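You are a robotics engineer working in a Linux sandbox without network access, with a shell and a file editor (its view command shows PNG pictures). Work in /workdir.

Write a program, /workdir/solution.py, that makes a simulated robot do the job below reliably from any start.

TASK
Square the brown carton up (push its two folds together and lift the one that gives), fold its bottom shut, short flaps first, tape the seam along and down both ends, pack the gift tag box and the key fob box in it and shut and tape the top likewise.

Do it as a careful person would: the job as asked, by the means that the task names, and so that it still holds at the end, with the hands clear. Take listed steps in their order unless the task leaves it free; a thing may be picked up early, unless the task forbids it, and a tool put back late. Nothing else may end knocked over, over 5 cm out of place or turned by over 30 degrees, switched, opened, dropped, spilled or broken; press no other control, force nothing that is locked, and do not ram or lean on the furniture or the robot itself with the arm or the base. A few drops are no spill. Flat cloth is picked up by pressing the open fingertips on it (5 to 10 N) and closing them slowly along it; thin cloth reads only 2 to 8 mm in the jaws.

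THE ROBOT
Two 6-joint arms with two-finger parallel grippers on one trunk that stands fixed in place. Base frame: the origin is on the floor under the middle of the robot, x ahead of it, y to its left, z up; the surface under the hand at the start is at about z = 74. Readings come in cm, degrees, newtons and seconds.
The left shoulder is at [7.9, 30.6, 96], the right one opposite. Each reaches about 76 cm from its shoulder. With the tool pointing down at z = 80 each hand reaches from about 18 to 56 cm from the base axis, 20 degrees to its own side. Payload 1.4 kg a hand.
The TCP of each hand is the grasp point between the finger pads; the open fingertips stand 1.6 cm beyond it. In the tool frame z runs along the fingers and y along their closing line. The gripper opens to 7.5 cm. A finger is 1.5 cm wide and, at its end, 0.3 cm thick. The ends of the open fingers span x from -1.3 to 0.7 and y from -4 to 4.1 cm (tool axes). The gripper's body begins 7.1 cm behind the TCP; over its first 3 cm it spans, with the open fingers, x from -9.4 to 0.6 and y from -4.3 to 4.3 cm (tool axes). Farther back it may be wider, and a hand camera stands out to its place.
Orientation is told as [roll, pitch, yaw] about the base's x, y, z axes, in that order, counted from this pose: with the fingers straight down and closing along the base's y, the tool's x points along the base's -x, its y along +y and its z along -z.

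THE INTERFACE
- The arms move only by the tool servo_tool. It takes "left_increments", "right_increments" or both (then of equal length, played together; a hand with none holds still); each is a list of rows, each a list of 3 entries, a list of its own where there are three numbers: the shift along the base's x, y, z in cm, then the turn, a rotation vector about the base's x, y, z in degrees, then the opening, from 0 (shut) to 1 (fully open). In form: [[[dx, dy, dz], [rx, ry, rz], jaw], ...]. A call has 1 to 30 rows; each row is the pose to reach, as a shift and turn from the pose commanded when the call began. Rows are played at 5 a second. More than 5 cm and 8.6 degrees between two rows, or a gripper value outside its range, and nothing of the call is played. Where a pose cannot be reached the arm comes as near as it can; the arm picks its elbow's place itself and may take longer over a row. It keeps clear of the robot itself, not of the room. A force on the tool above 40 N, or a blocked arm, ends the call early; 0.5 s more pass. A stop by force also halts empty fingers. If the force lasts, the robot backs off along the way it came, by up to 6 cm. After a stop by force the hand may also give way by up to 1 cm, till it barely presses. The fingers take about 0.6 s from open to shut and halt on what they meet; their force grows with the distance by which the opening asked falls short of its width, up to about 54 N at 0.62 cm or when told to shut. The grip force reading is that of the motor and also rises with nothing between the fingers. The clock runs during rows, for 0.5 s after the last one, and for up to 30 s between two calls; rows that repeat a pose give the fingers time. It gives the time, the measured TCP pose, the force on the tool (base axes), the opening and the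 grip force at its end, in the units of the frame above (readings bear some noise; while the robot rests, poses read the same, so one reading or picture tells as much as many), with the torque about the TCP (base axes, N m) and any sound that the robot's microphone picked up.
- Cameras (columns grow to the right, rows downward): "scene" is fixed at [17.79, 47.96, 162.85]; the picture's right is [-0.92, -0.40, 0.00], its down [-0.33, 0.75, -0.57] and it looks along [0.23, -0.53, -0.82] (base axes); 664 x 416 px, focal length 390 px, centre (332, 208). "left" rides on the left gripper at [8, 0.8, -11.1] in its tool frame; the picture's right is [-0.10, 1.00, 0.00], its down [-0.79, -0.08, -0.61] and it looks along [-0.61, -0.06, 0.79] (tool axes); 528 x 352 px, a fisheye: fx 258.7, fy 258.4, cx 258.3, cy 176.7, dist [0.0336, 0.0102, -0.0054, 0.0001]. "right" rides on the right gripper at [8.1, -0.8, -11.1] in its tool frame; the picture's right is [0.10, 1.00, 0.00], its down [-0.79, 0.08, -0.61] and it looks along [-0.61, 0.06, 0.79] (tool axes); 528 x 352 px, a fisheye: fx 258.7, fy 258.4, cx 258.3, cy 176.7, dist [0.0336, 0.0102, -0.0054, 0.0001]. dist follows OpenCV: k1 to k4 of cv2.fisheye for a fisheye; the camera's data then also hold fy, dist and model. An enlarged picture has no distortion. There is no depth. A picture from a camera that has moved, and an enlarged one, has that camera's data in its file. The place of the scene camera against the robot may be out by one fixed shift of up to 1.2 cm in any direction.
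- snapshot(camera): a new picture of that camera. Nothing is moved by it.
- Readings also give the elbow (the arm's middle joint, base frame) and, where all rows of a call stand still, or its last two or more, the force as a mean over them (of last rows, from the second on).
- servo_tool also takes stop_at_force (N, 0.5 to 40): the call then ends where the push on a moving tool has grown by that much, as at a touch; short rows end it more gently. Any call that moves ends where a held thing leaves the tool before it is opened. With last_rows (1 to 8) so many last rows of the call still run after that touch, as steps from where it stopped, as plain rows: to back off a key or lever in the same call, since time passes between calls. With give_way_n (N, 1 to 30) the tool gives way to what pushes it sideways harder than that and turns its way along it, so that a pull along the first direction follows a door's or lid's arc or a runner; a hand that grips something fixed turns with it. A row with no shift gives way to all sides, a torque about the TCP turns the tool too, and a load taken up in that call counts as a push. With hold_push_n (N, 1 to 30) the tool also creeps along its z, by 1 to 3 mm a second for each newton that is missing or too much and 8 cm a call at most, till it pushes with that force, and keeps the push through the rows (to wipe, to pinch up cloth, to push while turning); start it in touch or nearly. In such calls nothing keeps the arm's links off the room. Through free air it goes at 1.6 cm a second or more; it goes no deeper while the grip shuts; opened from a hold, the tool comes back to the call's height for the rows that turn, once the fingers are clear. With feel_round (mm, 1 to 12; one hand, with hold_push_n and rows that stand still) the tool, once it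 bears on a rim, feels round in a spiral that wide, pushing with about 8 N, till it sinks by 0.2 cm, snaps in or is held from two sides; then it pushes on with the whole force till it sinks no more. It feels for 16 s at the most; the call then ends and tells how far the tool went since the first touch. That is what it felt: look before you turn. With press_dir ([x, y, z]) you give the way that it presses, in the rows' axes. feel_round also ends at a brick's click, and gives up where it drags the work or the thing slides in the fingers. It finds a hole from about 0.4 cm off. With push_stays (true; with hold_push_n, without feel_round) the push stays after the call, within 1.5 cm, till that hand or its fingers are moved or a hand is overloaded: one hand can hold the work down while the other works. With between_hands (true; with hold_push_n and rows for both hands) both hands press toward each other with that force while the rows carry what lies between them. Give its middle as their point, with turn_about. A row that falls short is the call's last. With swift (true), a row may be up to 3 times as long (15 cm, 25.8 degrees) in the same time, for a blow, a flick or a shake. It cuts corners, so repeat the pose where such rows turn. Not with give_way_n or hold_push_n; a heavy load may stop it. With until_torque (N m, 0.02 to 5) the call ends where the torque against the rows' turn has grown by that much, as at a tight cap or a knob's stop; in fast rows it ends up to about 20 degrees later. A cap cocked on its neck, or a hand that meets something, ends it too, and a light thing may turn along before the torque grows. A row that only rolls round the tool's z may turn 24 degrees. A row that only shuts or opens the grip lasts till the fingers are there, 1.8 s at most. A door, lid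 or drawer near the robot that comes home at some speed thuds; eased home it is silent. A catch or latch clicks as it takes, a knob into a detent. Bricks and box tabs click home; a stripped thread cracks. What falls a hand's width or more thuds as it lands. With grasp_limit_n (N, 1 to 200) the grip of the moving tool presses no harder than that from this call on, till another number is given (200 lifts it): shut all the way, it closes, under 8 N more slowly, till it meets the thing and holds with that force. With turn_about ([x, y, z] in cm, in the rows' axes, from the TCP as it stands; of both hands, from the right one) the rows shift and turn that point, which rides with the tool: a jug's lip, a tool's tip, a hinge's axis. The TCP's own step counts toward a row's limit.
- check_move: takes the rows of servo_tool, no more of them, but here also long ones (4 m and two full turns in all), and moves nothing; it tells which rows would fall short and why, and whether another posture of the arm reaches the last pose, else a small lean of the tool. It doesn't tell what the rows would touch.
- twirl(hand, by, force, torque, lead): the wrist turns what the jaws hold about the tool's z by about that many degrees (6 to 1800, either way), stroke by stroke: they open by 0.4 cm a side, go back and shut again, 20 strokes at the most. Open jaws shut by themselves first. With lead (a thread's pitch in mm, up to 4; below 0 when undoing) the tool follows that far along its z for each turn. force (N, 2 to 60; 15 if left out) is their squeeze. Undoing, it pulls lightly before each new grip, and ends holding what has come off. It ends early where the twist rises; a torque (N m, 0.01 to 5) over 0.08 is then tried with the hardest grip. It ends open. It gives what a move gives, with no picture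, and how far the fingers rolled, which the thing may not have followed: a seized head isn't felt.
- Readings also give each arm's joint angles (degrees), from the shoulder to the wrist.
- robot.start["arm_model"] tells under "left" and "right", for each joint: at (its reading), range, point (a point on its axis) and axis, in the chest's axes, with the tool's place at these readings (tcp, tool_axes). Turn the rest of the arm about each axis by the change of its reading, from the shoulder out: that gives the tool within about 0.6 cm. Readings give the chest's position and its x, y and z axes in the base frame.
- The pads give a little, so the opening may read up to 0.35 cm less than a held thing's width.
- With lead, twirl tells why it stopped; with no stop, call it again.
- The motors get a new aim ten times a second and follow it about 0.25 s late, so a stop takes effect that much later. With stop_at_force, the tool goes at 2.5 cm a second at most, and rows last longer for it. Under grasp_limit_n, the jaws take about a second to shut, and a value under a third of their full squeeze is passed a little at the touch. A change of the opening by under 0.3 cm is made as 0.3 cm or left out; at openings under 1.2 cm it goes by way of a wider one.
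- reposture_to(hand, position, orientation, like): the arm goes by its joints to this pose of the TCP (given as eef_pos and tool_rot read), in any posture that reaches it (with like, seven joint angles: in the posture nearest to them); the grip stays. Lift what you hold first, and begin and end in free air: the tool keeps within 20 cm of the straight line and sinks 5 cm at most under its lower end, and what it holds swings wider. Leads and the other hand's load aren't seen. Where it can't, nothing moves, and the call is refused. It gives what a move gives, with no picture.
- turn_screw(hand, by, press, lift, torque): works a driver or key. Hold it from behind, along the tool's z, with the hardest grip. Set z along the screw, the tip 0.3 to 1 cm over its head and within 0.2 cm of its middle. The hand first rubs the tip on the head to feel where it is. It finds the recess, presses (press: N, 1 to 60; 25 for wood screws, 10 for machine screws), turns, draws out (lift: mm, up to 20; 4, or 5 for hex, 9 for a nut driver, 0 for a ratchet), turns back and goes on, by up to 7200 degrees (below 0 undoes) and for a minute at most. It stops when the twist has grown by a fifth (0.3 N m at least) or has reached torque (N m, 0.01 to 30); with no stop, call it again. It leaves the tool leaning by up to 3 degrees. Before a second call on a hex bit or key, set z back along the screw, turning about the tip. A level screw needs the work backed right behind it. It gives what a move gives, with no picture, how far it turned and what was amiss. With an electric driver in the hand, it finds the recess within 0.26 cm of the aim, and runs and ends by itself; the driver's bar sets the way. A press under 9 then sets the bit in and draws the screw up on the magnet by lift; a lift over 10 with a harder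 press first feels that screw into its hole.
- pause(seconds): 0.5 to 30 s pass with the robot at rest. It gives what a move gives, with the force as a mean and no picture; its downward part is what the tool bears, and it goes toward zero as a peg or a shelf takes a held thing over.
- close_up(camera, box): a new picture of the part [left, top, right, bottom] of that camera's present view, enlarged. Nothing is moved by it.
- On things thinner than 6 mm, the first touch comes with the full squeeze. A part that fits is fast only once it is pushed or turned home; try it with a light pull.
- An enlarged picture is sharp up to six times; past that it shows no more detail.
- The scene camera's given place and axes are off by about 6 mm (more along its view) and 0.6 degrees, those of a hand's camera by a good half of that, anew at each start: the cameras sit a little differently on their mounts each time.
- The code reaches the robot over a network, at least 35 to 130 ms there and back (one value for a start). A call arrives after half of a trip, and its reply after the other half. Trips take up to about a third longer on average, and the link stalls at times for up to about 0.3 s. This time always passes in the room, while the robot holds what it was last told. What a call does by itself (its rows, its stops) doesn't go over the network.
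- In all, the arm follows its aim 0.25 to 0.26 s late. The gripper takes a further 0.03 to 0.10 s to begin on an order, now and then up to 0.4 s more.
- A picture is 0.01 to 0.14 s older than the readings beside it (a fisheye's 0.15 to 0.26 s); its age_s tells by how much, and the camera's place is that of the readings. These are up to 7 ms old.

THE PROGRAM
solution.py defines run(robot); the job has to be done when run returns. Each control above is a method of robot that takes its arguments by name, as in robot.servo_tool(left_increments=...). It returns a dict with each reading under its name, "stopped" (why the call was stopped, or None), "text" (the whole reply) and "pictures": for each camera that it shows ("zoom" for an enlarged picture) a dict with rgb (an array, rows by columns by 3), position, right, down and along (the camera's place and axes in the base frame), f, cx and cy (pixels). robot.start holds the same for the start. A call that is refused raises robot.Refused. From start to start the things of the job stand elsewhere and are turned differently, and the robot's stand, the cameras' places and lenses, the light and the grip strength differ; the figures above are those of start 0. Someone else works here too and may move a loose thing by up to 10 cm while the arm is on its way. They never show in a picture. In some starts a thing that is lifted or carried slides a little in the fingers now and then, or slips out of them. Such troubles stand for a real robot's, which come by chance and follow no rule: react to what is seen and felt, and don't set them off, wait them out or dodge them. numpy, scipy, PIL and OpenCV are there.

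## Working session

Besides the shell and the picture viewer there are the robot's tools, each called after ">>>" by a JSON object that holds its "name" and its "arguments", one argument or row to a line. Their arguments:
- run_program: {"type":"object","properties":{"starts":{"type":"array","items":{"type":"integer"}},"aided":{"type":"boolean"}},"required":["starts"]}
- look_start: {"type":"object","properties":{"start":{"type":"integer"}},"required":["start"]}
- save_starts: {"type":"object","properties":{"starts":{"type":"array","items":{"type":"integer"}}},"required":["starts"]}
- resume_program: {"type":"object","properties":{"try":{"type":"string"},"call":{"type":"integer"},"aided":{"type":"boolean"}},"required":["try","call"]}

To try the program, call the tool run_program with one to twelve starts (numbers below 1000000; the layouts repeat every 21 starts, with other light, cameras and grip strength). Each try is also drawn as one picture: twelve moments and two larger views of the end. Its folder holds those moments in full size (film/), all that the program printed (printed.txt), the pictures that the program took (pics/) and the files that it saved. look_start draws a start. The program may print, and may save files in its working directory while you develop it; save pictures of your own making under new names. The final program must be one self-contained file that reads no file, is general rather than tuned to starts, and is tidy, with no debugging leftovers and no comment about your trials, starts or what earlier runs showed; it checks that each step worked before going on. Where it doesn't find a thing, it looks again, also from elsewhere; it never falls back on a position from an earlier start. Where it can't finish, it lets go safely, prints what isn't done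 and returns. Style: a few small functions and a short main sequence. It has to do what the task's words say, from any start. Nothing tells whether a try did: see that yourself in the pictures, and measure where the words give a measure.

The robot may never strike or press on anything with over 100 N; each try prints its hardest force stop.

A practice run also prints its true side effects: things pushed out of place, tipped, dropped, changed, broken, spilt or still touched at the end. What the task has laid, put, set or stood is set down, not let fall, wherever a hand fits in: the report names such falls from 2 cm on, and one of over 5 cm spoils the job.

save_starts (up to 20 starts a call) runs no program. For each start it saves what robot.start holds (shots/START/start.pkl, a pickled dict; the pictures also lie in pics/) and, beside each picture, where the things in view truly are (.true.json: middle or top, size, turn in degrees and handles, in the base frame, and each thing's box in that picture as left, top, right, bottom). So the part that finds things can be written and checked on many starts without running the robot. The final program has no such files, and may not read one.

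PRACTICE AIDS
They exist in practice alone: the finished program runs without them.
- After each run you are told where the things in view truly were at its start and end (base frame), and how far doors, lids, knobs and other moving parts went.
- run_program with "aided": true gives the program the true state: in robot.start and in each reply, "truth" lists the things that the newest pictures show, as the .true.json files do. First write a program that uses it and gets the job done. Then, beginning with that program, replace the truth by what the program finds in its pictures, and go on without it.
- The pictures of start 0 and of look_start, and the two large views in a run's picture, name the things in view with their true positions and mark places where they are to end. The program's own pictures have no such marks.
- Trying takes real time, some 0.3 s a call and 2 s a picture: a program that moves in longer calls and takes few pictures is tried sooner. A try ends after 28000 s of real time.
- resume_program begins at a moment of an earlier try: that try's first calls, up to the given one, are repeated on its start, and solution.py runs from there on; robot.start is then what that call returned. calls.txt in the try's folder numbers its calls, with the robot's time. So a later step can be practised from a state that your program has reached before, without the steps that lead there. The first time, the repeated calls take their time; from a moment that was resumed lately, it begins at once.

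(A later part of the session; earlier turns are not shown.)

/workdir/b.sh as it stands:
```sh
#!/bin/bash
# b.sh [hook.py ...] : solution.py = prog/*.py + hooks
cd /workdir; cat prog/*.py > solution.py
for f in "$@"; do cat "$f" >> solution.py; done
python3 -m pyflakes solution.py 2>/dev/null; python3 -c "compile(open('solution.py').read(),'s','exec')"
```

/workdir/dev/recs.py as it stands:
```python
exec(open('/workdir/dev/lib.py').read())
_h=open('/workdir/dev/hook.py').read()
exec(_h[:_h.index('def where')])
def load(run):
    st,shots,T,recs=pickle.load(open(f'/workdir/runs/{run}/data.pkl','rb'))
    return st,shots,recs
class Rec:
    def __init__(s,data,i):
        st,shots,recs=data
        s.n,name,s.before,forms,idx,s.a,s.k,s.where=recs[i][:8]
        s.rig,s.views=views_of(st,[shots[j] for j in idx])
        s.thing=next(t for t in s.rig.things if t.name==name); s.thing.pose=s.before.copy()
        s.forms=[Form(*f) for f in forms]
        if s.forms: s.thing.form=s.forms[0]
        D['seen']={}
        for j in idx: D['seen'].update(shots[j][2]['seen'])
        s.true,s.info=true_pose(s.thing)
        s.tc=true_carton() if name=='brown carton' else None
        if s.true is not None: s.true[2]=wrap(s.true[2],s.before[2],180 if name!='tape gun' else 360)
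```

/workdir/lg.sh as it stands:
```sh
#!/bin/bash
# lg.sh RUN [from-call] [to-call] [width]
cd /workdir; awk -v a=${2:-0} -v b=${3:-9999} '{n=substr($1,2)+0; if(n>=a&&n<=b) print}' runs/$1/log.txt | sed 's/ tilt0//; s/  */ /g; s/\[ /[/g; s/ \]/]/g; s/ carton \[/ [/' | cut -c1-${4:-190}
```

>>> {"name": "run_program", "arguments": {
  "starts": [110,63,120,121,122,123,124,125],
  "aided": true
}}

```text
start 110: the program ran to its end; ended at 1123 s after 571 calls; force stops 0; side effects: none; picture: runs/134_start110/film.png
truly, at the start (base frame, cm): gift tag box middle [51.6, -2.6, 77.7], turned 21.0 degrees; brown carton inside top [52.7, -24.6, 81.8], turned -117.0 degrees; key fob box middle [54.5, 11.8, 77.0], turned -142.0 degrees; brown carton back bottom flap middle [42.0, -36.0, 75.1], turned to 0.0 degrees (shut 90.0, open 0.0); brown carton front bottom flap middle [48.8, -22.6, 74.2], turned to 0.0 degrees (shut 90.0, open 0.0); brown carton left bottom flap middle [50.7, -19.7, 74.8], turned to 0.0 degrees (shut 90.0, open 0.0); brown carton right bottom flap middle [40.8, -39.3, 74.4], turned to -0.0 degrees (shut 90.0, open 0.0); brown carton back wall middle [49.9, -40.0, 75.1], turned to 178.0 degrees (shut 90.0, open 0.0); brown carton left wall middle [58.3, -23.5, 74.8], turned to 2.0 degrees (shut 90.0, open 0.0); brown carton back top flap middle [57.9, -44.0, 75.1], turned to 0.0 degrees (shut 90.0, open 0.0); brown carton front top flap middle [64.6, -30.6, 74.2], turned to 0.0 degrees (shut 90.0, open 0.0); brown carton left top flap middle [65.9, -27.3, 74.8], turned to 0.0 degrees (shut 90.0, open 0.0)
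truly, at the end (base frame, cm): brown carton middle [42.2, -10.5, 79.2], turned 158.0 degrees; brown carton front top flap middle [43.6, -6.9, 84.3], turned to 90.1 degrees (shut 90.0, open 0.0); brown carton right top flap middle [38.1, -0.5, 83.6], turned to 95.4 degrees (shut 90.0, open 0.0); brown carton right wall middle [34.6, 0.9, 79.2], turned to 89.3 degrees (shut 90.0, open 0.0); brown carton back top flap middle [46.3, 0.3, 84.3], turned to 90.3 degrees (shut 90.0, open 0.0); brown carton back wall middle [47.7, 3.9, 79.2], turned to 90.7 degrees (shut 90.0, open 0.0)
truly, parts that move: brown carton back bottom flap turns from 90 (shut) to 0 (open) degrees: 0 at the start, -1.8 to 90.5 on the way, 90 at the end; brown carton front bottom flap turns from 90 (shut) to 0 (open) degrees: 0 at the start, -0.5 to 90.4 on the way, 90 at the end; brown carton left bottom flap turns from 90 (shut) to 0 (open) degrees: 0 at the start, 0 to 166.8 on the way, 89.7 at the end; brown carton right bottom flap turns from 90 (shut) to 0 (open) degrees: -0 at the start, -0 to 167 on the way, 91.9 at the end; brown carton back wall turns from 90 (shut) to 0 (open) degrees: 178 at the start, 45 to 178 on the way, 90.7 at the end; brown carton left wall turns from 90 (shut) to 0 (open) degrees: 2 at the start, 2 to 135 on the way, 89.3 at the end; brown carton back top flap turns from 90 (shut) to 0 (open) degrees: 0 at the start, -1.1 to 90.4 on the way, 90.3 at the end; brown carton front top flap turns from 90 (shut) to 0 (open) degrees: 0 at the start, -0.9 to 90.3 on the way, 90.1 at the end
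[571] Done.

start 63: the program ran to its end; ended at 1105 s after 584 calls; force stops 0; side effects: none; picture: runs/134_start63/film.png
truly, at the start (base frame, cm): brown carton middle [45.4, -25.7, 74.2], turned -101.0 degrees; gift tag box middle [63.6, -5.3, 77.7], turned -51.0 degrees; brown carton inside top [41.1, -24.9, 81.8], turned -101.0 degrees; key fob box middle [57.7, 8.7, 77.0], turned 59.0 degrees; brown carton back bottom flap middle [33.8, -38.7, 75.1], turned to 0.0 degrees (shut 90.0, open 0.0); brown carton front bottom flap middle [36.7, -24.0, 74.2], turned to 0.0 degrees (shut 90.0, open 0.0); brown carton left bottom flap middle [37.8, -20.6, 74.8], turned to 0.0 degrees (shut 90.0, open 0.0); brown carton back wall middle [42.5, -40.4, 75.1], turned to 178.0 degrees (shut 90.0, open 0.0); brown carton left wall middle [46.1, -22.3, 74.8], turned to 2.0 degrees (shut 90.0, open 0.0); brown carton back top flap middle [51.2, -42.2, 75.1], turned to 0.0 degrees (shut 90.0, open 0.0); brown carton front top flap middle [54.2, -27.5, 74.2], turned to 0.0 degrees (shut 90.0, open 0.0); brown carton left top flap middle [54.5, -24.0, 74.8], turned to 0.0 degrees (shut 90.0, open 0.0)
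truly, at the end (base frame, cm): brown carton middle [42.3, -9.9, 79.2], turned 160.0 degrees; brown carton front top flap middle [43.6, -6.3, 84.3], turned to 90.1 degrees (shut 90.0, open 0.0); brown carton right top flap middle [37.9, -0.1, 83.6], turned to 95.1 degrees (shut 90.0, open 0.0); brown carton right wall middle [34.3, 1.2, 79.2], turned to 89.2 degrees (shut 90.0, open 0.0); brown carton back top flap middle [46.1, 1.0, 84.3], turned to 90.3 degrees (shut 90.0, open 0.0); brown carton left top flap middle [51.7, -5.2, 83.9], turned to 90.0 degrees (shut 90.0, open 0.0); brown carton back wall middle [47.4, 4.6, 79.2], turned to 90.8 degrees (shut 90.0, open 0.0)
truly, parts that move: brown carton back bottom flap turns from 90 (shut) to 0 (open) degrees: 0 at the start, -3.6 to 90.5 on the way, 90 at the end; brown carton front bottom flap turns from 90 (shut) to 0 (open) degrees: 0 at the start, -0.5 to 90.4 on the way, 90 at the end; brown carton left bottom flap turns from 90 (shut) to 0 (open) degrees: 0 at the start, 0 to 168.2 on the way, 89.7 at the end; brown carton back wall turns from 90 (shut) to 0 (open) degrees: 178 at the start, 45 to 178 on the way, 90.8 at the end; brown carton left wall turns from 90 (shut) to 0 (open) degrees: 2 at the start, 2 to 135 on the way, 89.2 at the end; brown carton back top flap turns from 90 (shut) to 0 (open) degrees: 0 at the start, -0.9 to 90.3 on the way, 90.3 at the end; brown carton front top flap turns from 90 (shut) to 0 (open) degrees: 0 at the start, -1.5 to 90.3 on the way, 90.1 at the end; brown carton left top flap turns from 90 (shut) to 0 (open) degrees: 0 at the start, 0 to 91.8 on the way, 90 at the end
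[584] Done.

start 120: the program ran to its end; ended at 1124 s after 582 calls; force stops 0; side effects: none; picture: runs/134_start120/film.png
truly, at the start (base frame, cm): brown carton middle [46.3, -16.1, 74.2], turned -107.0 degrees; gift tag box middle [55.7, 4.8, 77.7], turned -92.0 degrees; brown carton inside top [42.1, -14.8, 81.8], turned -107.0 degrees; key fob box middle [57.9, 16.3, 77.0], turned -48.0 degrees; brown carton back bottom flap middle [33.4, -27.8, 75.1], turned to 0.0 degrees (shut 90.0, open 0.0); brown carton right bottom flap middle [32.7, -31.2, 74.4], turned to -0.0 degrees (shut 90.0, open 0.0); brown carton back wall middle [41.9, -30.4, 75.1], turned to 178.0 degrees (shut 90.0, open 0.0); brown carton front bottom flap middle [37.8, -13.5, 74.2], turned to 0.0 degrees (shut 90.0, open 0.0); brown carton left bottom flap middle [39.2, -10.2, 74.8], turned to 0.0 degrees (shut 90.0, open 0.0); brown carton left wall middle [47.4, -12.7, 74.8], turned to 2.0 degrees (shut 90.0, open 0.0); brown carton back top flap middle [50.3, -33.0, 75.1], turned to 0.0 degrees (shut 90.0, open 0.0); brown carton front top flap middle [54.8, -18.7, 74.2], turned to 0.0 degrees (shut 90.0, open 0.0); brown carton left top flap middle [55.5, -15.3, 74.8], turned to 0.0 degrees (shut 90.0, open 0.0)
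truly, at the end (base frame, cm): brown carton middle [42.2, -9.8, 79.2], turned 160.0 degrees; brown carton front top flap middle [43.5, -6.2, 84.3], turned to 90.1 degrees (shut 90.0, open 0.0); brown carton right top flap middle [37.8, 0.0, 83.5], turned to 95.5 degrees (shut 90.0, open 0.0); brown carton right wall middle [34.3, 1.3, 79.2], turned to 89.3 degrees (shut 90.0, open 0.0); brown carton back top flap middle [46.0, 1.1, 84.3], turned to 90.3 degrees (shut 90.0, open 0.0); brown carton left top flap middle [51.7, -5.2, 83.9], turned to 90.0 degrees (shut 90.0, open 0.0); brown carton back wall middle [47.3, 4.6, 79.2], turned to 90.7 degrees (shut 90.0, open 0.0)
truly, parts that move: brown carton back bottom flap turns from 90 (shut) to 0 (open) degrees: 0 at the start, -1.4 to 90.5 on the way, 90 at the end; brown carton right bottom flap turns from 90 (shut) to 0 (open) degrees: -0 at the start, -0 to 167.8 on the way, 92.2 at the end; brown carton back wall turns from 90 (shut) to 0 (open) degrees: 178 at the start, 45 to 178 on the way, 90.7 at the end; brown carton front bottom flap turns from 90 (shut) to 0 (open) degrees: 0 at the start, -0.4 to 90.5 on the way, 90 at the end; brown carton left bottom flap turns from 90 (shut) to 0 (open) degrees: 0 at the start, 0 to 167.7 on the way, 89.7 at the end; brown carton left wall turns from 90 (shut) to 0 (open) degrees: 2 at the start, 2 to 135 on the way, 89.3 at the end; brown carton back top flap turns from 90 (shut) to 0 (open) degrees: 0 at the start, -1 to 90.4 on the way, 90.3 at the end; brown carton front top flap turns from 90 (shut) to 0 (open) degrees: 0 at the start, -1.4 to 90.3 on the way, 90.1 at the end
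[372] Trouble: the gift tag box may have been moved
[582] Done.

start 121: the program ran to its end; ended at 1077 s after 558 calls; force stops 0; side effects: none; picture: runs/134_start121/film.png
truly, at the start (base frame, cm): brown carton middle [39.5, -4.8, 74.2], turned -89.0 degrees; gift tag box middle [51.8, 11.9, 77.7], turned -81.0 degrees; brown carton inside top [35.0, -4.8, 81.8], turned -89.0 degrees; key fob box middle [34.3, 26.5, 77.0], turned -155.0 degrees; brown carton back bottom flap middle [30.7, -19.9, 75.1], turned to 0.0 degrees (shut 90.0, open 0.0); brown carton back wall middle [39.6, -19.8, 75.1], turned to 178.0 degrees (shut 90.0, open 0.0); brown carton front bottom flap middle [30.6, -4.9, 74.2], turned to 0.0 degrees (shut 90.0, open 0.0); brown carton left bottom flap middle [31.0, -1.4, 74.8], turned to 0.0 degrees (shut 90.0, open 0.0); brown carton left wall middle [39.4, -1.3, 74.8], turned to 2.0 degrees (shut 90.0, open 0.0); brown carton back top flap middle [48.5, -19.7, 75.1], turned to 0.0 degrees (shut 90.0, open 0.0); brown carton front top flap middle [48.4, -4.7, 74.2], turned to 0.0 degrees (shut 90.0, open 0.0); brown carton left top flap middle [47.9, -1.2, 74.8], turned to 0.0 degrees (shut 90.0, open 0.0); blue tape gun middle [43.1, -43.8, 76.9], turned 17.0 degrees
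truly, at the end (base frame, cm): brown carton middle [42.8, -10.6, 79.2], turned 159.0 degrees; brown carton front top flap middle [44.2, -7.0, 84.3], turned to 90.2 degrees (shut 90.0, open 0.0); brown carton right top flap middle [38.5, -0.7, 83.6], turned to 94.9 degrees (shut 90.0, open 0.0); brown carton right wall middle [35.0, 0.6, 79.2], turned to 89.2 degrees (shut 90.0, open 0.0); brown carton back top flap middle [46.7, 0.3, 84.3], turned to 90.3 degrees (shut 90.0, open 0.0); brown carton left top flap middle [52.3, -6.0, 83.9], turned to 90.0 degrees (shut 90.0, open 0.0); brown carton back wall middle [48.0, 3.9, 79.2], turned to 90.8 degrees (shut 90.0, open 0.0); blue tape gun middle [42.8, -43.8, 76.9], turned 18.0 degrees
truly, parts that move: brown carton back bottom flap turns from 90 (shut) to 0 (open) degrees: 0 at the start, -3.7 to 90.5 on the way, 90 at the end; brown carton back wall turns from 90 (shut) to 0 (open) degrees: 178 at the start, 45 to 178 on the way, 90.8 at the end; brown carton front bottom flap turns from 90 (shut) to 0 (open) degrees: 0 at the start, 0 to 90.4 on the way, 90 at the end; brown carton left bottom flap turns from 90 (shut) to 0 (open) degrees: 0 at the start, 0 to 166.6 on the way, 89.7 at the end; brown carton left wall turns from 90 (shut) to 0 (open) degrees: 2 at the start, 2 to 135 on the way, 89.2 at the end; brown carton back top flap turns from 90 (shut) to 0 (open) degrees: 0 at the start, -2.5 to 90.4 on the way, 90.3 at the end; brown carton front top flap turns from 90 (shut) to 0 (open) degrees: 0 at the start, -0.4 to 90.3 on the way, 90.2 at the end; brown carton left top flap turns from 90 (shut) to 0 (open) degrees: 0 at the start, 0 to 95.2 on the way, 90 at the end
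[558] Done.

start 122: the program ran to its end; ended at 1132 s after 586 calls; force stops 0; side effects: none; picture: runs/134_start122/film.png
truly, at the start (base frame, cm): brown carton middle [47.9, -5.7, 74.2], turned -85.0 degrees; gift tag box middle [53.7, 12.8, 77.7], turned -113.0 degrees; brown carton inside top [43.4, -6.2, 81.8], turned -85.0 degrees; key fob box middle [55.2, 25.8, 77.0], turned -150.0 degrees; brown carton back bottom flap middle [40.5, -21.5, 75.1], turned to 0.0 degrees (shut 90.0, open 0.0); blue tape gun middle [57.8, -42.4, 76.9], turned -15.0 degrees; brown carton back wall middle [49.3, -20.7, 75.1], turned to 178.0 degrees (shut 90.0, open 0.0)
truly, at the end (base frame, cm): brown carton middle [42.1, -10.0, 79.2], turned 158.0 degrees; brown carton front top flap middle [43.5, -6.5, 84.3], turned to 90.1 degrees (shut 90.0, open 0.0); brown carton right top flap middle [38.1, -0.1, 83.5], turned to 95.5 degrees (shut 90.0, open 0.0); brown carton right wall middle [34.5, 1.3, 79.2], turned to 89.2 degrees (shut 90.0, open 0.0); brown carton back top flap middle [46.3, 0.7, 84.3], turned to 90.3 degrees (shut 90.0, open 0.0); brown carton left top flap middle [51.7, -5.7, 83.9], turned to 90.0 degrees (shut 90.0, open 0.0); brown carton back wall middle [47.7, 4.3, 79.2], turned to 90.8 degrees (shut 90.0, open 0.0)
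truly, parts that move: brown carton back bottom flap turns from 90 (shut) to 0 (open) degrees: 0 at the start, -3.1 to 90.5 on the way, 90 at the end; brown carton back wall turns from 90 (shut) to 0 (open) degrees: 178 at the start, 45 to 178 on the way, 90.8 at the end; brown carton front bottom flap turns from 90 (shut) to 0 (open) degrees: 0 at the start, -0.2 to 90.5 on the way, 90 at the end; brown carton left bottom flap turns from 90 (shut) to 0 (open) degrees: 0 at the start, 0 to 167.6 on the way, 89.7 at the end; brown carton left wall turns from 90 (shut) to 0 (open) degrees: 2 at the start, 2 to 135 on the way, 89.2 at the end; brown carton left top flap turns from 90 (shut) to 0 (open) degrees: 0 at the start, 0 to 95.1 on the way, 90 at the end; brown carton front top flap turns from 90 (shut) to 0 (open) degrees: 0 at the start, -0.7 to 90.3 on the way, 90.1 at the end; brown carton back top flap turns from 90 (shut) to 0 (open) degrees: 0 at the start, -2.2 to 90.4 on the way, 90.3 at the end
[424] Trouble: the key fob box isn't in the fingers
[586] Done.

start 123: the program ran to its end; ended at 1092 s after 600 calls; force stops 0; side effects: none; picture: runs/134_start123/film.png
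truly, at the start (base frame, cm): gift tag box middle [58.6, 9.8, 77.7], turned 88.0 degrees; brown carton inside top [43.2, -9.1, 81.8], turned -93.0 degrees; key fob box middle [41.9, 20.6, 77.0], turned -88.0 degrees; brown carton back bottom flap middle [38.0, -23.8, 75.1], turned to 0.0 degrees (shut 90.0, open 0.0); brown carton front bottom flap middle [38.8, -8.9, 74.2], turned to 0.0 degrees (shut 90.0, open 0.0); brown carton left bottom flap middle [39.4, -5.4, 74.8], turned to 0.0 degrees (shut 90.0, open 0.0); brown carton right bottom flap middle [38.1, -27.4, 74.4], turned to -0.0 degrees (shut 90.0, open 0.0); brown carton back wall middle [46.8, -24.3, 75.1], turned to 178.0 degrees (shut 90.0, open 0.0); brown carton left wall middle [47.9, -5.9, 74.8], turned to 2.0 degrees (shut 90.0, open 0.0); brown carton right wall middle [46.6, -27.9, 74.4], turned to 2.0 degrees (shut 90.0, open 0.0); brown carton back top flap middle [55.7, -24.8, 75.1], turned to 0.0 degrees (shut 90.0, open 0.0); brown carton front top flap middle [56.5, -9.9, 74.2], turned to 0.0 degrees (shut 90.0, open 0.0); brown carton left top flap middle [56.3, -6.3, 74.8], turned to 0.0 degrees (shut 90.0, open 0.0)
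truly, at the end (base frame, cm): brown carton middle [41.8, -11.0, 79.2], turned 161.0 degrees; brown carton front top flap middle [43.1, -7.3, 84.3], turned to 90.1 degrees (shut 90.0, open 0.0); brown carton right top flap middle [37.3, -1.2, 83.6], turned to 95.0 degrees (shut 90.0, open 0.0); brown carton right wall middle [33.7, 0.0, 79.2], turned to 89.3 degrees (shut 90.0, open 0.0); brown carton back top flap middle [45.5, 0.0, 84.3], turned to 90.3 degrees (shut 90.0, open 0.0); brown carton left top flap middle [51.2, -6.1, 83.9], turned to 90.0 degrees (shut 90.0, open 0.0); brown carton back wall middle [46.7, 3.6, 79.2], turned to 90.7 degrees (shut 90.0, open 0.0)
truly, parts that move: brown carton back bottom flap turns from 90 (shut) to 0 (open) degrees: 0 at the start, -2.3 to 90.5 on the way, 90 at the end; brown carton front bottom flap turns from 90 (shut) to 0 (open) degrees: 0 at the start, -0.6 to 90.4 on the way, 90 at the end; brown carton left bottom flap turns from 90 (shut) to 0 (open) degrees: 0 at the start, 0 to 167.6 on the way, 89.7 at the end; brown carton right bottom flap turns from 90 (shut) to 0 (open) degrees: -0 at the start, -0 to 167.7 on the way, 91.8 at the end; brown carton back wall turns from 90 (shut) to 0 (open) degrees: 178 at the start, 45 to 178 on the way, 90.7 at the end; brown carton left wall turns from 90 (shut) to 0 (open) degrees: 2 at the start, 2 to 135 on the way, 89.3 at the end; brown carton right wall turns from 90 (shut) to 0 (open) degrees: 2 at the start, 2 to 135 on the way, 89.3 at the end; brown carton back top flap turns from 90 (shut) to 0 (open) degrees: 0 at the start, -1.6 to 90.3 on the way, 90.3 at the end
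[294] Trouble: right hand out of reach, approached as far as the arm can: row 1 (row 1: the arm can't take that pose from this posture; short by 0.0 cm and 3.0 degrees)
[423] Trouble: stopped in row 5 (left hand): the held thing left the tool; the commanded pose is now the measured one
[568] Trouble: right hand out of reach, approached as far as the arm can: row 1 (row 1: the arm can't take that pose from this posture; short by 0.0 cm and 3.0 degrees)
[600] Done.

start 124: the program ran to its end; ended at 1073 s after 570 calls; force stops 0; side effects: none; picture: runs/134_start124/film.png
truly, at the start (base frame, cm): brown carton middle [46.3, -16.8, 74.2], turned -88.0 degrees; gift tag box middle [57.0, 0.8, 77.7], turned -85.0 degrees; brown carton inside top [41.9, -17.0, 81.8], turned -88.0 degrees; key fob box middle [49.4, 13.2, 77.0], turned 4.0 degrees; brown carton back bottom flap middle [38.0, -32.1, 75.1], turned to 0.0 degrees (shut 90.0, open 0.0); brown carton front bottom flap middle [37.5, -17.1, 74.2], turned to 0.0 degrees (shut 90.0, open 0.0); brown carton left bottom flap middle [37.7, -13.6, 74.8], turned to 0.0 degrees (shut 90.0, open 0.0); brown carton back wall middle [46.9, -31.8, 75.1], turned to 178.0 degrees (shut 90.0, open 0.0); brown carton left wall middle [46.2, -13.3, 74.8], turned to 2.0 degrees (shut 90.0, open 0.0); brown carton back top flap middle [55.7, -31.5, 75.1], turned to 0.0 degrees (shut 90.0, open 0.0); brown carton front top flap middle [55.2, -16.5, 74.2], turned to 0.0 degrees (shut 90.0, open 0.0); brown carton left top flap middle [54.7, -13.0, 74.8], turned to 0.0 degrees (shut 90.0, open 0.0)
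truly, at the end (base frame, cm): brown carton middle [42.1, -10.3, 79.2], turned 160.0 degrees; brown carton front top flap middle [43.4, -6.7, 84.3], turned to 90.2 degrees (shut 90.0, open 0.0); brown carton right top flap middle [37.6, -0.5, 83.6], turned to 95.2 degrees (shut 90.0, open 0.0); brown carton right wall middle [34.1, 0.8, 79.2], turned to 89.2 degrees (shut 90.0, open 0.0); brown carton back top flap middle [45.8, 0.7, 84.3], turned to 90.3 degrees (shut 90.0, open 0.0); brown carton left top flap middle [51.5, -5.5, 83.9], turned to 90.0 degrees (shut 90.0, open 0.0); brown carton back wall middle [47.1, 4.3, 79.2], turned to 90.8 degrees (shut 90.0, open 0.0)
truly, parts that move: brown carton back bottom flap turns from 90 (shut) to 0 (open) degrees: 0 at the start, -2.1 to 90.5 on the way, 90 at the end; brown carton front bottom flap turns from 90 (shut) to 0 (open) degrees: 0 at the start, -0.7 to 90.4 on the way, 90 at the end; brown carton left bottom flap turns from 90 (shut) to 0 (open) degrees: 0 at the start, 0 to 167.1 on the way, 89.7 at the end; brown carton back wall turns from 90 (shut) to 0 (open) degrees: 178 at the start, 45 to 178 on the way, 90.8 at the end; brown carton left wall turns from 90 (shut) to 0 (open) degrees: 2 at the start, 2 to 135 on the way, 89.2 at the end; brown carton back top flap turns from 90 (shut) to 0 (open) degrees: 0 at the start, -1.7 to 90.4 on the way, 90.3 at the end; brown carton front top flap turns from 90 (shut) to 0 (open) degrees: 0 at the start, -0.8 to 90.3 on the way, 90.2 at the end; brown carton left top flap turns from 90 (shut) to 0 (open) degrees: 0 at the start, 0 to 95.7 on the way, 90 at the end
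[570] Done.

start 125: the program ran to its end; ended at 1199 s after 632 calls; force stops 0; side effects: none; picture: runs/134_start125/film.png
truly, at the start (base frame, cm): brown carton middle [47.4, -5.2, 74.2], turned -65.0 degrees; gift tag box middle [63.5, 12.3, 77.7], turned -172.0 degrees; brown carton inside top [43.4, -7.1, 81.8], turned -65.0 degrees; key fob box middle [55.4, 24.8, 77.0], turned 1.0 degrees; brown carton left bottom flap middle [38.3, -5.6, 74.8], turned to 0.0 degrees (shut 90.0, open 0.0); brown carton front bottom flap middle [39.4, -8.9, 74.2], turned to 0.0 degrees (shut 90.0, open 0.0); brown carton left wall middle [46.0, -2.0, 74.8], turned to 2.0 degrees (shut 90.0, open 0.0); brown carton back bottom flap middle [45.6, -22.6, 75.1], turned to 0.0 degrees (shut 90.0, open 0.0); brown carton back wall middle [53.7, -18.9, 75.1], turned to 178.0 degrees (shut 90.0, open 0.0); brown carton left top flap middle [53.7, 1.5, 74.8], turned to 0.0 degrees (shut 90.0, open 0.0); brown carton front top flap middle [55.5, -1.6, 74.2], turned to 0.0 degrees (shut 90.0, open 0.0); brown carton back top flap middle [61.7, -15.2, 75.1], turned to 0.0 degrees (shut 90.0, open 0.0)
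truly, at the end (base frame, cm): brown carton middle [41.9, -10.0, 79.2], turned 158.0 degrees; brown carton front top flap middle [43.3, -6.5, 84.3], turned to 90.2 degrees (shut 90.0, open 0.0); brown carton right top flap middle [37.9, 0.0, 83.6], turned to 95.4 degrees (shut 90.0, open 0.0); brown carton right wall middle [34.4, 1.4, 79.2], turned to 89.2 degrees (shut 90.0, open 0.0); brown carton back top flap middle [46.1, 0.8, 84.3], turned to 90.3 degrees (shut 90.0, open 0.0); brown carton left top flap middle [51.5, -5.7, 83.9], turned to 90.0 degrees (shut 90.0, open 0.0); brown carton back wall middle [47.5, 4.3, 79.2], turned to 90.8 degrees (shut 90.0, open 0.0)
truly, parts that move: brown carton left bottom flap turns from 90 (shut) to 0 (open) degrees: 0 at the start, 0 to 166.2 on the way, 89.7 at the end; brown carton front bottom flap turns from 90 (shut) to 0 (open) degrees: 0 at the start, -3.7 to 90.4 on the way, 90 at the end; brown carton left wall turns from 90 (shut) to 0 (open) degrees: 2 at the start, 2 to 135 on the way, 89.2 at the end; brown carton back bottom flap turns from 90 (shut) to 0 (open) degrees: 0 at the start, -1.5 to 90.5 on the way, 90 at the end; brown carton back wall turns from 90 (shut) to 0 (open) degrees: 178 at the start, 45 to 178 on the way, 90.8 at the end; brown carton left top flap turns from 90 (shut) to 0 (open) degrees: 0 at the start, 0 to 95.8 on the way, 90 at the end; brown carton front top flap turns from 90 (shut) to 0 (open) degrees: 0 at the start, -0.9 to 90.3 on the way, 90.2 at the end; brown carton back top flap turns from 90 (shut) to 0 (open) degrees: 0 at the start, -0.8 to 90.4 on the way, 90.3 at the end
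[302] Trouble: the tape gun has slid in the fingers
[632] Done.
```

```bash
cd /workdir && ./lg.sh 134_start110 196 225; echo; ./lg.sh 134_start63 210 245; echo; ./lg.sh 134_start123 280 310; echo; ./lg.sh 134_start123 415 440; echo; ./lg.sh 134_start123 555 600; sed -n '290,297p' runs/134_start123/calls.txt | cut -c1-400
```

```text
[198 346s] find<square_up #16 192/0.66 d1.3 ly89,0,0,0 [39.2 -0.5 -91.] err [0.1 0.2 -0.5] z81.9 th90 
[198 346s] ===== folding the bottom shut
[204 361s] confirm<tumble #17 234/0.61 d0.2 ly89,0,0,0 [39. -0.5 -87.5] err [-0.1 0.1 3.] z81.9 th90 
[205 365s] tumble l miss[-0.3 -0.4 0.3] r miss[-0.2 0.1 0.] [39.5 -0.6 -90.] z81.9 th89 
[206 371s] tumble l miss[-0.1 -0.3 0.] r miss[-0.1 0.1 -0.2] [41.9 -1. -90.1] z87.6 tilt5 th90 
[207 374s] tumble l miss[-0.1 -0.3 0.1] r miss[-0. 0.1 -0.2] [42. -1.1 -88.7] z86.6 th89 
[208 375s] tumble l miss[-0.1 -0.2 -0.3] r miss[0. 0.2 -0.3] [42. -1.1 -88.7] z86.6 th89 
[214 382s] find<turn_to #18 271/0.87 d0.4 st88,-2,0,-4 [42.1 -1.2 90.8] err [0.1 -0.1 -0.4] z86.6 th89 
[220 390s] confirm<fold_short_flaps #19 263/0.73 d0.2 st88,-3,-0,-5 [42.3 -1.2 90.5] err [0.3 -0.1 -0.7] z86.6 th89 
[221 397s] fold_short_flaps l miss[-0.2 -0.1 0.6] r miss[-0.1 0.1 0.4] [42.3 -1.2 -88.7] z86.6 th89 RB167 LB167
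[223 402s] fold_short_flaps l miss[-0.2 0.2 -0.6] r miss[-0.1 -0.2 -0.6] [42.2 -1.2 -88.7] z86.6 th89 RB106 LB105
[224 405s] fold_short_flaps l miss[0. -0.1 -0.2] [42.2 -1.2 -88.7] z86.6 th89 RB106 LB95

[211 358s] find<square_up #18 235/0.73 d2.1 ly64,0,0,0 [38.5 -4.4 -90.6] err [-0.3 -0.2 -1.7] z81.1 th64 
[211 358s] ===== folding the bottom shut
[217 370s] confirm<tumble #19 182/0.54 d0.5 ly62,0,0,0 [38.8 -4.1 -84.3] err [0. 0.2 4.6] z81.1 th64 
[218 375s] tumble l miss[-0.7 -0.4 0.8] r miss[0.5 0. 0.8] [39. -4.4 -87.1] z81.8 th86 
[219 380s] tumble l miss[-0.2 -0.3 0.1] r miss[0.1 0. -0.] [41.5 -1.1 -90.5] z87.5 tilt5 th90 
[220 383s] tumble l miss[0. -0.2 0.1] r miss[0. 0.2 -0.1] [41.3 -1.1 -90.7] z86.6 th91 
[221 384s] tumble l miss[-0.2 -0.2 0.1] r miss[-0. 0.1 -0.1] [41.3 -1.1 -90.7] z86.6 th91 
[227 391s] find<turn_to #20 207/0.68 d1.2 st88,-4,0,-8 [41.4 -1.5 89.3] err [0.1 -0.4 -0.] z86.6 th91 
[233 399s] confirm<fold_short_flaps #21 256/0.72 d0.4 st89,-3,-1,-8 [41.6 -1.2 89.6] err [0.3 -0.1 0.4] z86.6 th91 
[234 407s] fold_short_flaps l miss[-0.3 0.1 0.3] r miss[-0.3 0. 0.5] [41.6 -1.4 -90.5] z86.6 th91 RB168 LB168
[236 411s] fold_short_flaps l miss[-0.3 0.2 -0.7] r miss[-0.2 -0.1 -0.5] [41.6 -1.3 -90.3] z86.6 th90 RB104 LB107
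[237 414s] fold_short_flaps l miss[-0.1 -0.2 -0.2] [41.6 -1.3 -90.3] z86.6 th90 RB104 LB96
[244 424s] crease l miss[-0.1 0.1 0.2] [41. -1.2 -90.7] z86.8 tilt1 th90 RB109 BB29 LB96

[280 499s] run_tape<tape_shut heard: rip, rip, rip
[281 502s] run_tape<tape_shut heard: rip
[281 502s] roller [10. 0.4 1.2] push [-0.1 -0.3 -6.4] axis [0.8 0.4] slope 44 slack 36 [44.8 -1.4 -18.7] z86.6 th
[283 508s] run_tape l miss[-0.1 0.1 -0.3] [44.8 -1.4 -18.7] z86.6 th87 FB90 RB95 BB90 LB95
[284 514s] roller [13.1 -0.2 -1.6] push [-0.8 -0.7 -0.5] axis [-0.3 -0.4] slope 44 slack 32 [44.8 -1.4 -18.7] z86.6 th
[285 517s] run_tape<tape_shut heard: rip
[285 517s] roller [11.7 0.2 -1.3] push [-6.8 -0.5 -0.8] axis [1.1 -0.6] slope 43 slack 32 [44.9 -1.4 -18.7] z86.6 th
[286 518s] run_tape<tape_shut heard: rip
[286 518s] roller [11.7 -0.2 -3.4] push [-7.2 -0.7 -1.3] axis [1. -1.5] slope 43 slack 28 [44.9 -1.4 -18.7] z86.6 th
[287 520s] run_tape<tape_shut heard: rip
[287 520s] roller [11.7 -0.3 -4.6] push [-6.6 0. -0.6] axis [0.8 -1.5] slope 43 slack 26 [44.9 -1.4 -18.7] z86.6 th
[288 522s] roller [15. 0. -5.2] push [0.5 0.8 0.9] axis [-0.2 0.2] slope 44 slack 28 [44.9 -1.4 -18.7] z86.6 th
[289 526s] run_tape l miss[0.1 0. 0.1] [44.9 -1.4 -18.6] z86.6 th87 FB90 RB95 BB90 LB95
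[291 532s] run_tape<tape_shut heard: snap
[291 532s] roller [20.5 -0.1 4.3] push [-0.2 -0.3 -0.5] axis [-0.3 -0.6] slope 75 slack 36 [44.9 -1.4 -18.7] z86.6 th
[294 544s] grip<put_down right hand out of reach, approached as far as the arm can: row 1 (row 1: the arm can't take that pose from this posture; short by 0.0 cm and 3.0 degre
[294 544s] Trouble: right hand out of reach, approached as far as the arm can: row 1 (row 1: the arm can't take that pose from this posture; short by 0.0 cm and 3.0 degrees)
[301 552s] find<is_ready #24 80/0.89 d0.9 gun [46.1 -47.8 -99.8] err [-0.3 -0.7 0.2] z76.9 U
[307 560s] find<tape_shut #25 303/0.83 d0.4 st88,90,89,98 [45.2 -1.9 160.7] err [0.4 -0.5 -0.6] z86.6 th87 FB90 RB95 BB90 LB95
[307 560s] ===== packing the boxes

[417 746s] relocate<stage #41 77/1.00 d0.4 fob [43.3 20.7 -0.3] err [-0.2 -0.1 -0.3] z77.0
[420 749s] confirm<take #42 75/1.00 d0.1 fob [43.2 20.7 -0.2] err [-0.3 -0.1 -0.2] z77.0
[423 756s] STOP lower_in<pack stopped in row 5 (left hand): the held thing left the tool; the commanded pose is now the measured one
[423 756s] Trouble: stopped in row 5 (left hand): the held thing left the tool; the commanded pose is now the measured one
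[433 766s] find<pack #43 303/0.93 d0.1 st92,-1,1,-0 [42.5 -1.7 89.7] err [0.2 -0.2 -1.] z79.2 th87 FB90 RB92 BB90 LB90
[439 772s] find<stage #44 59/1.00 d1.4 fob [42.2 20.7 0.1] err [-0.1 0. 0.1] z77.0

[555 993s] run_tape<tape_shut heard: rip, rip
[555 993s] roller [10.1 0.5 1.] push [-0.9 -1. -6.9] axis [0.8 0.7] slope 45 slack 28 [44.3 -3.7 160.8] z79.2 th
[557 1000s] run_tape l miss[-0.4 0.3 -0.5] [44.3 -3.7 160.9] z79.2 th89 FB90 FT90 RB92 RT95 BB90 BT90 LB90 LT90
[558 1006s] roller [13.1 -0.1 -1.6] push [-0.9 -1. -1.] axis [-0.3 -0.2] slope 44 slack 25 [44.3 -3.7 160.9] z79.2 th
[559 1008s] run_tape<tape_shut heard: rip
[559 1008s] roller [11.7 0.5 -1.4] push [-7.2 -1.1 -1.1] axis [0.8 0.4] slope 43 slack 25 [44.3 -3.7 160.9] z79.2 th
[560 1010s] run_tape<tape_shut heard: rip
[560 1010s] roller [11.7 0.1 -3.8] push [-7.1 -0.9 -1.1] axis [0.7 -0.2] slope 43 slack 21 [44.3 -3.7 160.9] z79.2 th
[561 1011s] roller [11.8 0. -4.6] push [-6.7 -0.4 -0.7] axis [0.6 -0.3] slope 43 slack 20 [44.3 -3.7 160.9] z79.2 th
[562 1013s] roller [14.9 0.1 -5.1] push [-0.1 0.1 -0.2] axis [-0.1 -0.] slope 44 slack 21 [44.3 -3.7 160.9] z79.2 th
[563 1017s] run_tape l miss[-0. 0.1 -0.5] [44.3 -3.7 160.9] z79.2 th89 FB90 FT90 RB92 RT95 BB90 BT90 LB90 LT90
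[565 1024s] run_tape<tape_shut heard: snap
[565 1024s] roller [20.4 -0.1 3.7] push [0.3 2. 2.4] axis [-0.2 -0.1] slope 75 slack 29 [44.3 -3.7 160.9] z79.2 th
[568 1036s] grip<put_down right hand out of reach, approached as far as the arm can: row 1 (row 1: the arm can't take that pose from this posture; short by 0.0 cm and 3.0 degre
[568 1036s] Trouble: right hand out of reach, approached as far as the arm can: row 1 (row 1: the arm can't take that pose from this posture; short by 0.0 cm and 3.0 degrees)
[575 1043s] find<is_ready #56 80/0.89 d0.7 gun [45.8 -48.4 -98.2] err [-0.4 -0.8 -0.2] z76.9 U
[581 1051s] find<tape_shut #57 361/0.94 d0.3 st91,88,87,99 [44.4 -3.9 159.8] err [0.1 -0.3 -1.1] z79.2 th89 FB90 FT90 RB92 RT95 BB90 BT90 LB90 LT90
[586 1062s] confirm<take #58 81/1.00 d0.5 gun [45.8 -47.9 -98.4] err [-0.4 -0.3 -0.4] z76.9 U
[594 1080s] relocate<tidy_up #59 77/1.00 d0.6 gun [43.1 -58. 13.4] err [-1. -0.8 0.4] z76.9 U
[600 1092s] Done.
290 528.5 s servo_tool
291 532.1 s servo_tool
292 537.8 s servo_tool
293 542.8 s servo_tool
294 544.4 s servo_tool
295 545.2 s reposture_to
296 546.9 s servo_tool
297 547.6 s reposture_to
```

```bash
cd /workdir && python3 dev/ends.py 134_start110 134_start63 134_start120 134_start121 134_start122 134_start123 134_start124 134_start125; cat dev/ends.py | head -40
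```

```text
"""ends.py RUN ... : rectified end walls and top of the taped carton -> tmp/m.png"""
exec(open('/workdir/dev/recs.py').read())
rows=[]
def patch(v,o,a,b,wa,wb,s=12):
    i,j=np.meshgrid(np.arange(int(wa*s))/s,np.arange(int(wb*s))/s)
    px=v.project(o+i[...,None]*a+j[...,None]*b)
    im=cv2.remap(v.rgb,np.float32(px[...,0]),np.float32(px[...,1]),cv2.INTER_LINEAR)
    return np.uint8(np.clip(im*150/max(np.median(im[...,0]),1),0,255))
for run in sys.argv[1:]:
    data=load(run); row=[]
    for i,rec in enumerate(data[2]):
        if rec[1]!='brown carton' or not (rec[7].startswith('find<tape_shut') or rec[7].startswith('find<turn_to') and rec[3][-1][0]=='on end'): continue
        r=Rec(data,i)
        if not recognise(r.thing,r.views,r.forms,*r.a,**r.k): continue
        if r.thing.form.stance=='on end':
            F=Frame(r.thing.pose); S=r.thing.solids(); w=max((s for s in S[::3]),key=lambda s:s.centre[2])
            a,b=w.axes[:,0],w.axes[:,1]
            if b[0]<0: b=-b
            im=patch(r.views[-1],w.centre+Z*.18-a*8-b*5.7,a,b,16,11); tag='far'
        elif rec[7].startswith('find<tape_shut'):
            C=seam(r.thing); v=max(r.views,key=lambda v:-(v.local(C(12.35,0,-5))-v.local(C(11.35,0,-5)))@unit(v.local(C(11.35,0,-5))))
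            im=patch(v,C(11.35,-8,.65),C.V,-Z,16,11); tag='near'
        else: continue
        for k in range(0,10,2): cv2.line(im,(0,12+k*12),(25,12+k*12),(255,255,255),1)
        cv2.putText(im,f"{run[:3]}/{run[-2:]} {r.n} {tag}",(30,125),0,.45,(255,255,0),1); row.append(im)
    rows+=row
W=9; rows+=[rows[0]*0]*(-len(rows)%W)
cv2.imwrite('/workdir/tmp/m.png',np.vstack([np.hstack(rows[i:i+W]) for i in range(0,len(rows),W)])[...,::-1])
```

View /workdir/tmp/m.png

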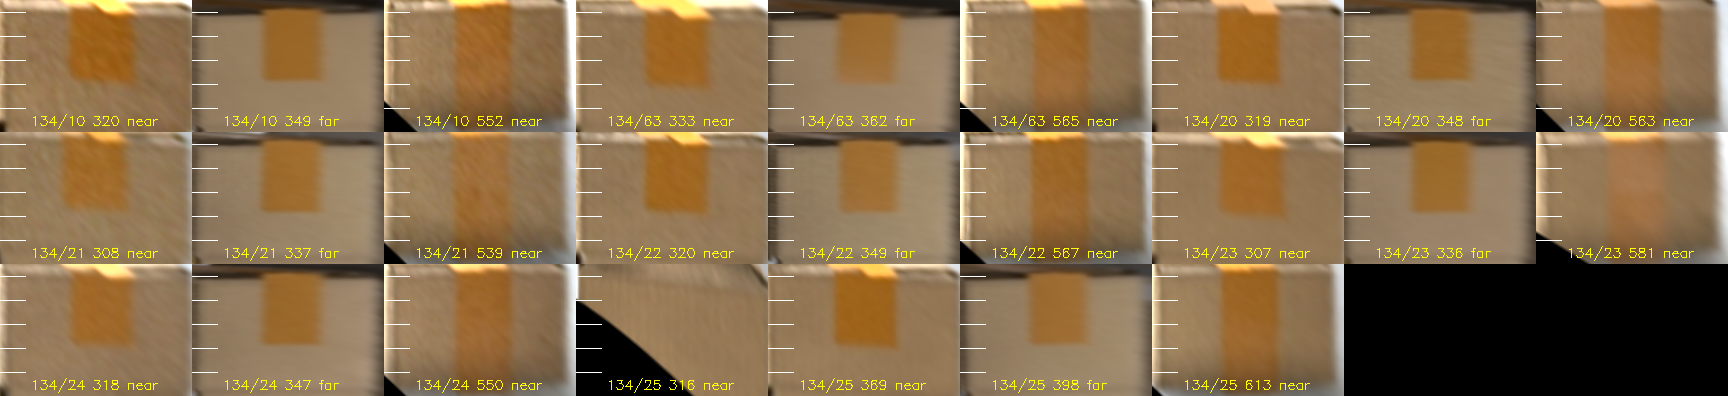

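```bash
cd /workdir && cat prog/f_main.py; cat rs.sh
```

```text
# ---------------------------------------------------------------- the job

def find_things(rig):
    """Finds everything roughly from above, calibrates on the flat carton, then finds the rest exactly."""
    things, views = rig.things, [arm.look() for arm in rig.arms]
    rig.things = [Thing("working place", None, Shape([block((30, -75, 0), (70, 35, 8))]), NONE)]
    for arm in rig.arms:
        arm.travel(arm.home)
        views.append(arm.look())
    for thing, spans in ((rig.carton, (12, 24, 42)), (rig.tags, (20, 25, 90)), (rig.fobs, (20, 25, 90))):
        thing.pose = next(rough_poses(thing, thing.form, views, spans))
    check(any(calibrate(rig, 3) > .6 for _ in range(3)), "the carton isn't to be seen")
    find(rig.gun, [rig.right], spans=(16, 18, 42))
    rig.gun_home = rig.gun.pose
    for box in (rig.tags, rig.fobs):
        find(box, [rig.left], spans=(11, 11, 90))
    rig.things = things


def set_boxes_aside(rig):
    """Puts each box in its waiting place; one that is in the other's way goes to a stopover first."""
    def is_aside(box):
        return near(box.pose, places[box], 2, 10)
    stopovers = [(x, y, azimuth) for x in (50, 44, 56) for y in (12, 6, 18) for azimuth in (0, 30, -30)]
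    places = {rig.fobs: vec(60.5, 21.5, -12), rig.tags: vec(61, 12.5, -12)}
    for _ in tries("set the boxes aside", lambda: all(map(is_aside, places))):
        rig.travel({arm: arm.home for arm in rig.arms})
        box, other = sorted(places, key=lambda box: (is_aside(box), -room_for(rig, box, places[box])))
        if room_for(rig, box, places[box]) > .8 and plan_shift(rig, box, rig.arms, [places[box], *stopovers]):
            relocate(rig, box, rig.arms, [places[box]], stopovers)
        else:
            relocate(rig, other, rig.arms, [STAGING], stopovers)


def make_room(rig):
    """Sets the boxes and the gun aside and lays the carton in the middle, where both arms calibrate on it."""
    set_boxes_aside(rig)
    lay_out(rig, 5, 90)
    check(any(calibrate(rig, 6) > .7 for _ in range(2)), "the arms can't be calibrated")
    find(rig.gun, [rig.right])
    relocate(rig, rig.gun, [rig.right], [GUN_REST])


def shut_bottom(rig):
    """Stands the tube on its top flaps and folds the bottom ones in."""
    turn_to(rig, Form("standing", 87.4), 90)
    fold_far_flap(rig, packed=False)
    fold_near_flap(rig)


def pack_boxes(rig):
    """Turns the carton onto its taped bottom and sets both boxes in its right half."""
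    turn_to(rig, rig.carton.form._replace(stance="on end"), 180)
    turn_to(rig, Form("standing", 92.6, below=90), 180)
    pack(rig, rig.tags, 3.2, 4, 0, 0, [(-1.5, 22, 15, 10), (-3.5, 13, 10, 3), (-5.5, 7, 12, 0), (-7, 1.3, 12, 0)])
    pack(rig, rig.fobs, 2.8, 0, .6, 3, [(1.5, 22, 15, 10), (.8, 13, 10, 4), (.2, 7, 8, 2), (-.2, .9, 7, 0)])


def shut_top(rig):
    fold_far_flap(rig, packed=True)
    fold_near_flap(rig)


def tidy_up(rig):
    """Puts the tape gun back where it lay and takes the hands clear."""
    relocate(rig, rig.gun, [rig.right], [rig.gun_home])
    for arm in rig.arms:
        arm.travel(arm.home)


STEPS = [("finding the things", find_things), ("making room", make_room), ("squaring the carton up", square_up),
         ("folding the bottom shut", shut_bottom), ("taping the bottom", tape_shut), ("packing the boxes", pack_boxes),
         ("folding the top shut", shut_top), ("taping the top", tape_shut)]


def run(robot):
    rig, left_to_do = Rig(robot), list(STEPS)
    with careful(rig):
        while left_to_do:
            left_to_do[0][1](rig)
            left_to_do.pop(0)
    with careful(rig):
        tidy_up(rig)
    print("Not done: " + ", ".join(name for name, _ in left_to_do) if left_to_do else "Done.")
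#!/bin/bash
# rs.sh RUN CALL 'python: ONLY = ...' : build for resume_program
cd /workdir; python3 - "$@" > tmp/_resume.py <<'P'
import sys,pickle
S=pickle.load(open(f'runs/{sys.argv[1]}/states.pkl','rb')); n=int(sys.argv[2])
a,b=pickle.loads(S[n-1]),pickle.loads(S.get(n,S[n-1])); b['n']=n
b['arms']=[(y[0],x[1],x[2],x[3],*y[4:]) for x,y in zip(a['arms'],b['arms'])]
print('RESUME =',repr(pickle.dumps(b))); print(sys.argv[3])
P
./b.sh dev/hook.py tmp/_resume.py
```

```bash
cd /workdir && ./rs.sh 133_start110 197 'ONLY=[("turn",lambda rig: turn_to(rig, Form("standing", 87.4), 90))]; tidy_up=lambda rig:0'
```

```text
(no output)
```

>>> {"name": "resume_program", "arguments": {
  "try": "133_start110",
  "call": 197,
  "aided": true
}}

```text
start 110: the program ran to its end; ended at 399 s after 29 calls; force stops 0; side effects: none; picture: runs/135_start110/film.png
truly, at the start (base frame, cm): gift tag box middle [51.6, -2.6, 77.7], turned 21.0 degrees; brown carton inside top [52.7, -24.6, 81.8], turned -117.0 degrees; key fob box middle [54.5, 11.8, 77.0], turned -142.0 degrees; brown carton back bottom flap middle [42.0, -36.0, 75.1], turned to 0.0 degrees (shut 90.0, open 0.0); brown carton front bottom flap middle [48.8, -22.6, 74.2], turned to 0.0 degrees (shut 90.0, open 0.0); brown carton left bottom flap middle [50.7, -19.7, 74.8], turned to 0.0 degrees (shut 90.0, open 0.0); brown carton right bottom flap middle [40.8, -39.3, 74.4], turned to -0.0 degrees (shut 90.0, open 0.0); brown carton back wall middle [49.9, -40.0, 75.1], turned to 178.0 degrees (shut 90.0, open 0.0); brown carton left wall middle [58.3, -23.5, 74.8], turned to 2.0 degrees (shut 90.0, open 0.0); brown carton back top flap middle [57.9, -44.0, 75.1], turned to 0.0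 degrees (shut 90.0, open 0.0); brown carton front top flap middle [64.6, -30.6, 74.2], turned to 0.0 degrees (shut 90.0, open 0.0); brown carton left top flap middle [65.9, -27.3, 74.8], turned to 0.0 degrees (shut 90.0, open 0.0)
truly, at the end (base frame, cm): brown carton middle [34.2, -1.1, 86.6], turned -88.0 degrees; gift tag box middle [60.6, 12.5, 77.7], turned 78.0 degrees; key fob box middle [60.3, 21.5, 77.0], turned -102.0 degrees; brown carton left bottom flap middle [41.5, 10.1, 95.1], turned to 0.2 degrees (shut 90.0, open 0.0); brown carton right bottom flap middle [42.4, -12.1, 95.1], turned to 1.4 degrees (shut 90.0, open 0.0); brown carton left wall middle [41.5, 10.2, 86.6], turned to 87.8 degrees (shut 90.0, open 0.0); brown carton right wall middle [42.4, -12.2, 86.6], turned to 87.8 degrees (shut 90.0, open 0.0); brown carton front bottom flap middle [34.2, -1.1, 95.5], turned to 0.2 degrees (shut 90.0, open 0.0); brown carton back bottom flap middle [49.6, -1.0, 95.5], turned to 0.0 degrees (shut 90.0, open 0.0); brown carton back wall middle [49.6, -1.0, 86.6], turned to 92.2 degrees (shut 90.0, open 0.0); brown carton right top flap middle [42.4, -12.2, 78.2], turned to -0.0 degrees (shut 90.0, open 0.0); brown carton left top flap middle [41.5, 10.1, 78.2], turned to 1.3 degrees (shut 90.0, open 0.0); brown carton front top flap middle [34.3, -1.1, 77.8], turned to 0.7 degrees (shut 90.0, open 0.0); brown carton back top flap middle [49.6, -1.0, 77.8], turned to -0.2 degrees (shut 90.0, open 0.0)
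truly, parts that move: brown carton back bottom flap turns from 90 (shut) to 0 (open) degrees: 0 at the start, 0 to 0 on the way, 0 at the end; brown carton front bottom flap turns from 90 (shut) to 0 (open) degrees: 0 at the start, 0 to 0.2 on the way, 0.2 at the end; brown carton left bottom flap turns from 90 (shut) to 0 (open) degrees: 0 at the start, 0 to 0.3 on the way, 0.2 at the end; brown carton right bottom flap turns from 90 (shut) to 0 (open) degrees: -0 at the start, -0 to 1.4 on the way, 1.4 at the end; brown carton back wall turns from 90 (shut) to 0 (open) degrees: 178 at the start, 45 to 178 on the way, 92.2 at the end; brown carton left wall turns from 90 (shut) to 0 (open) degrees: 2 at the start, 2 to 135 on the way, 87.8 at the end; brown carton back top flap turns from 90 (shut) to 0 (open) degrees: 0 at the start, -0.3 to 0 on the way, -0.2 at the end; brown carton front top flap turns from 90 (shut) to 0 (open) degrees: 0 at the start, 0 to 0.7 on the way, 0.7 at the end
[226] Done.
```

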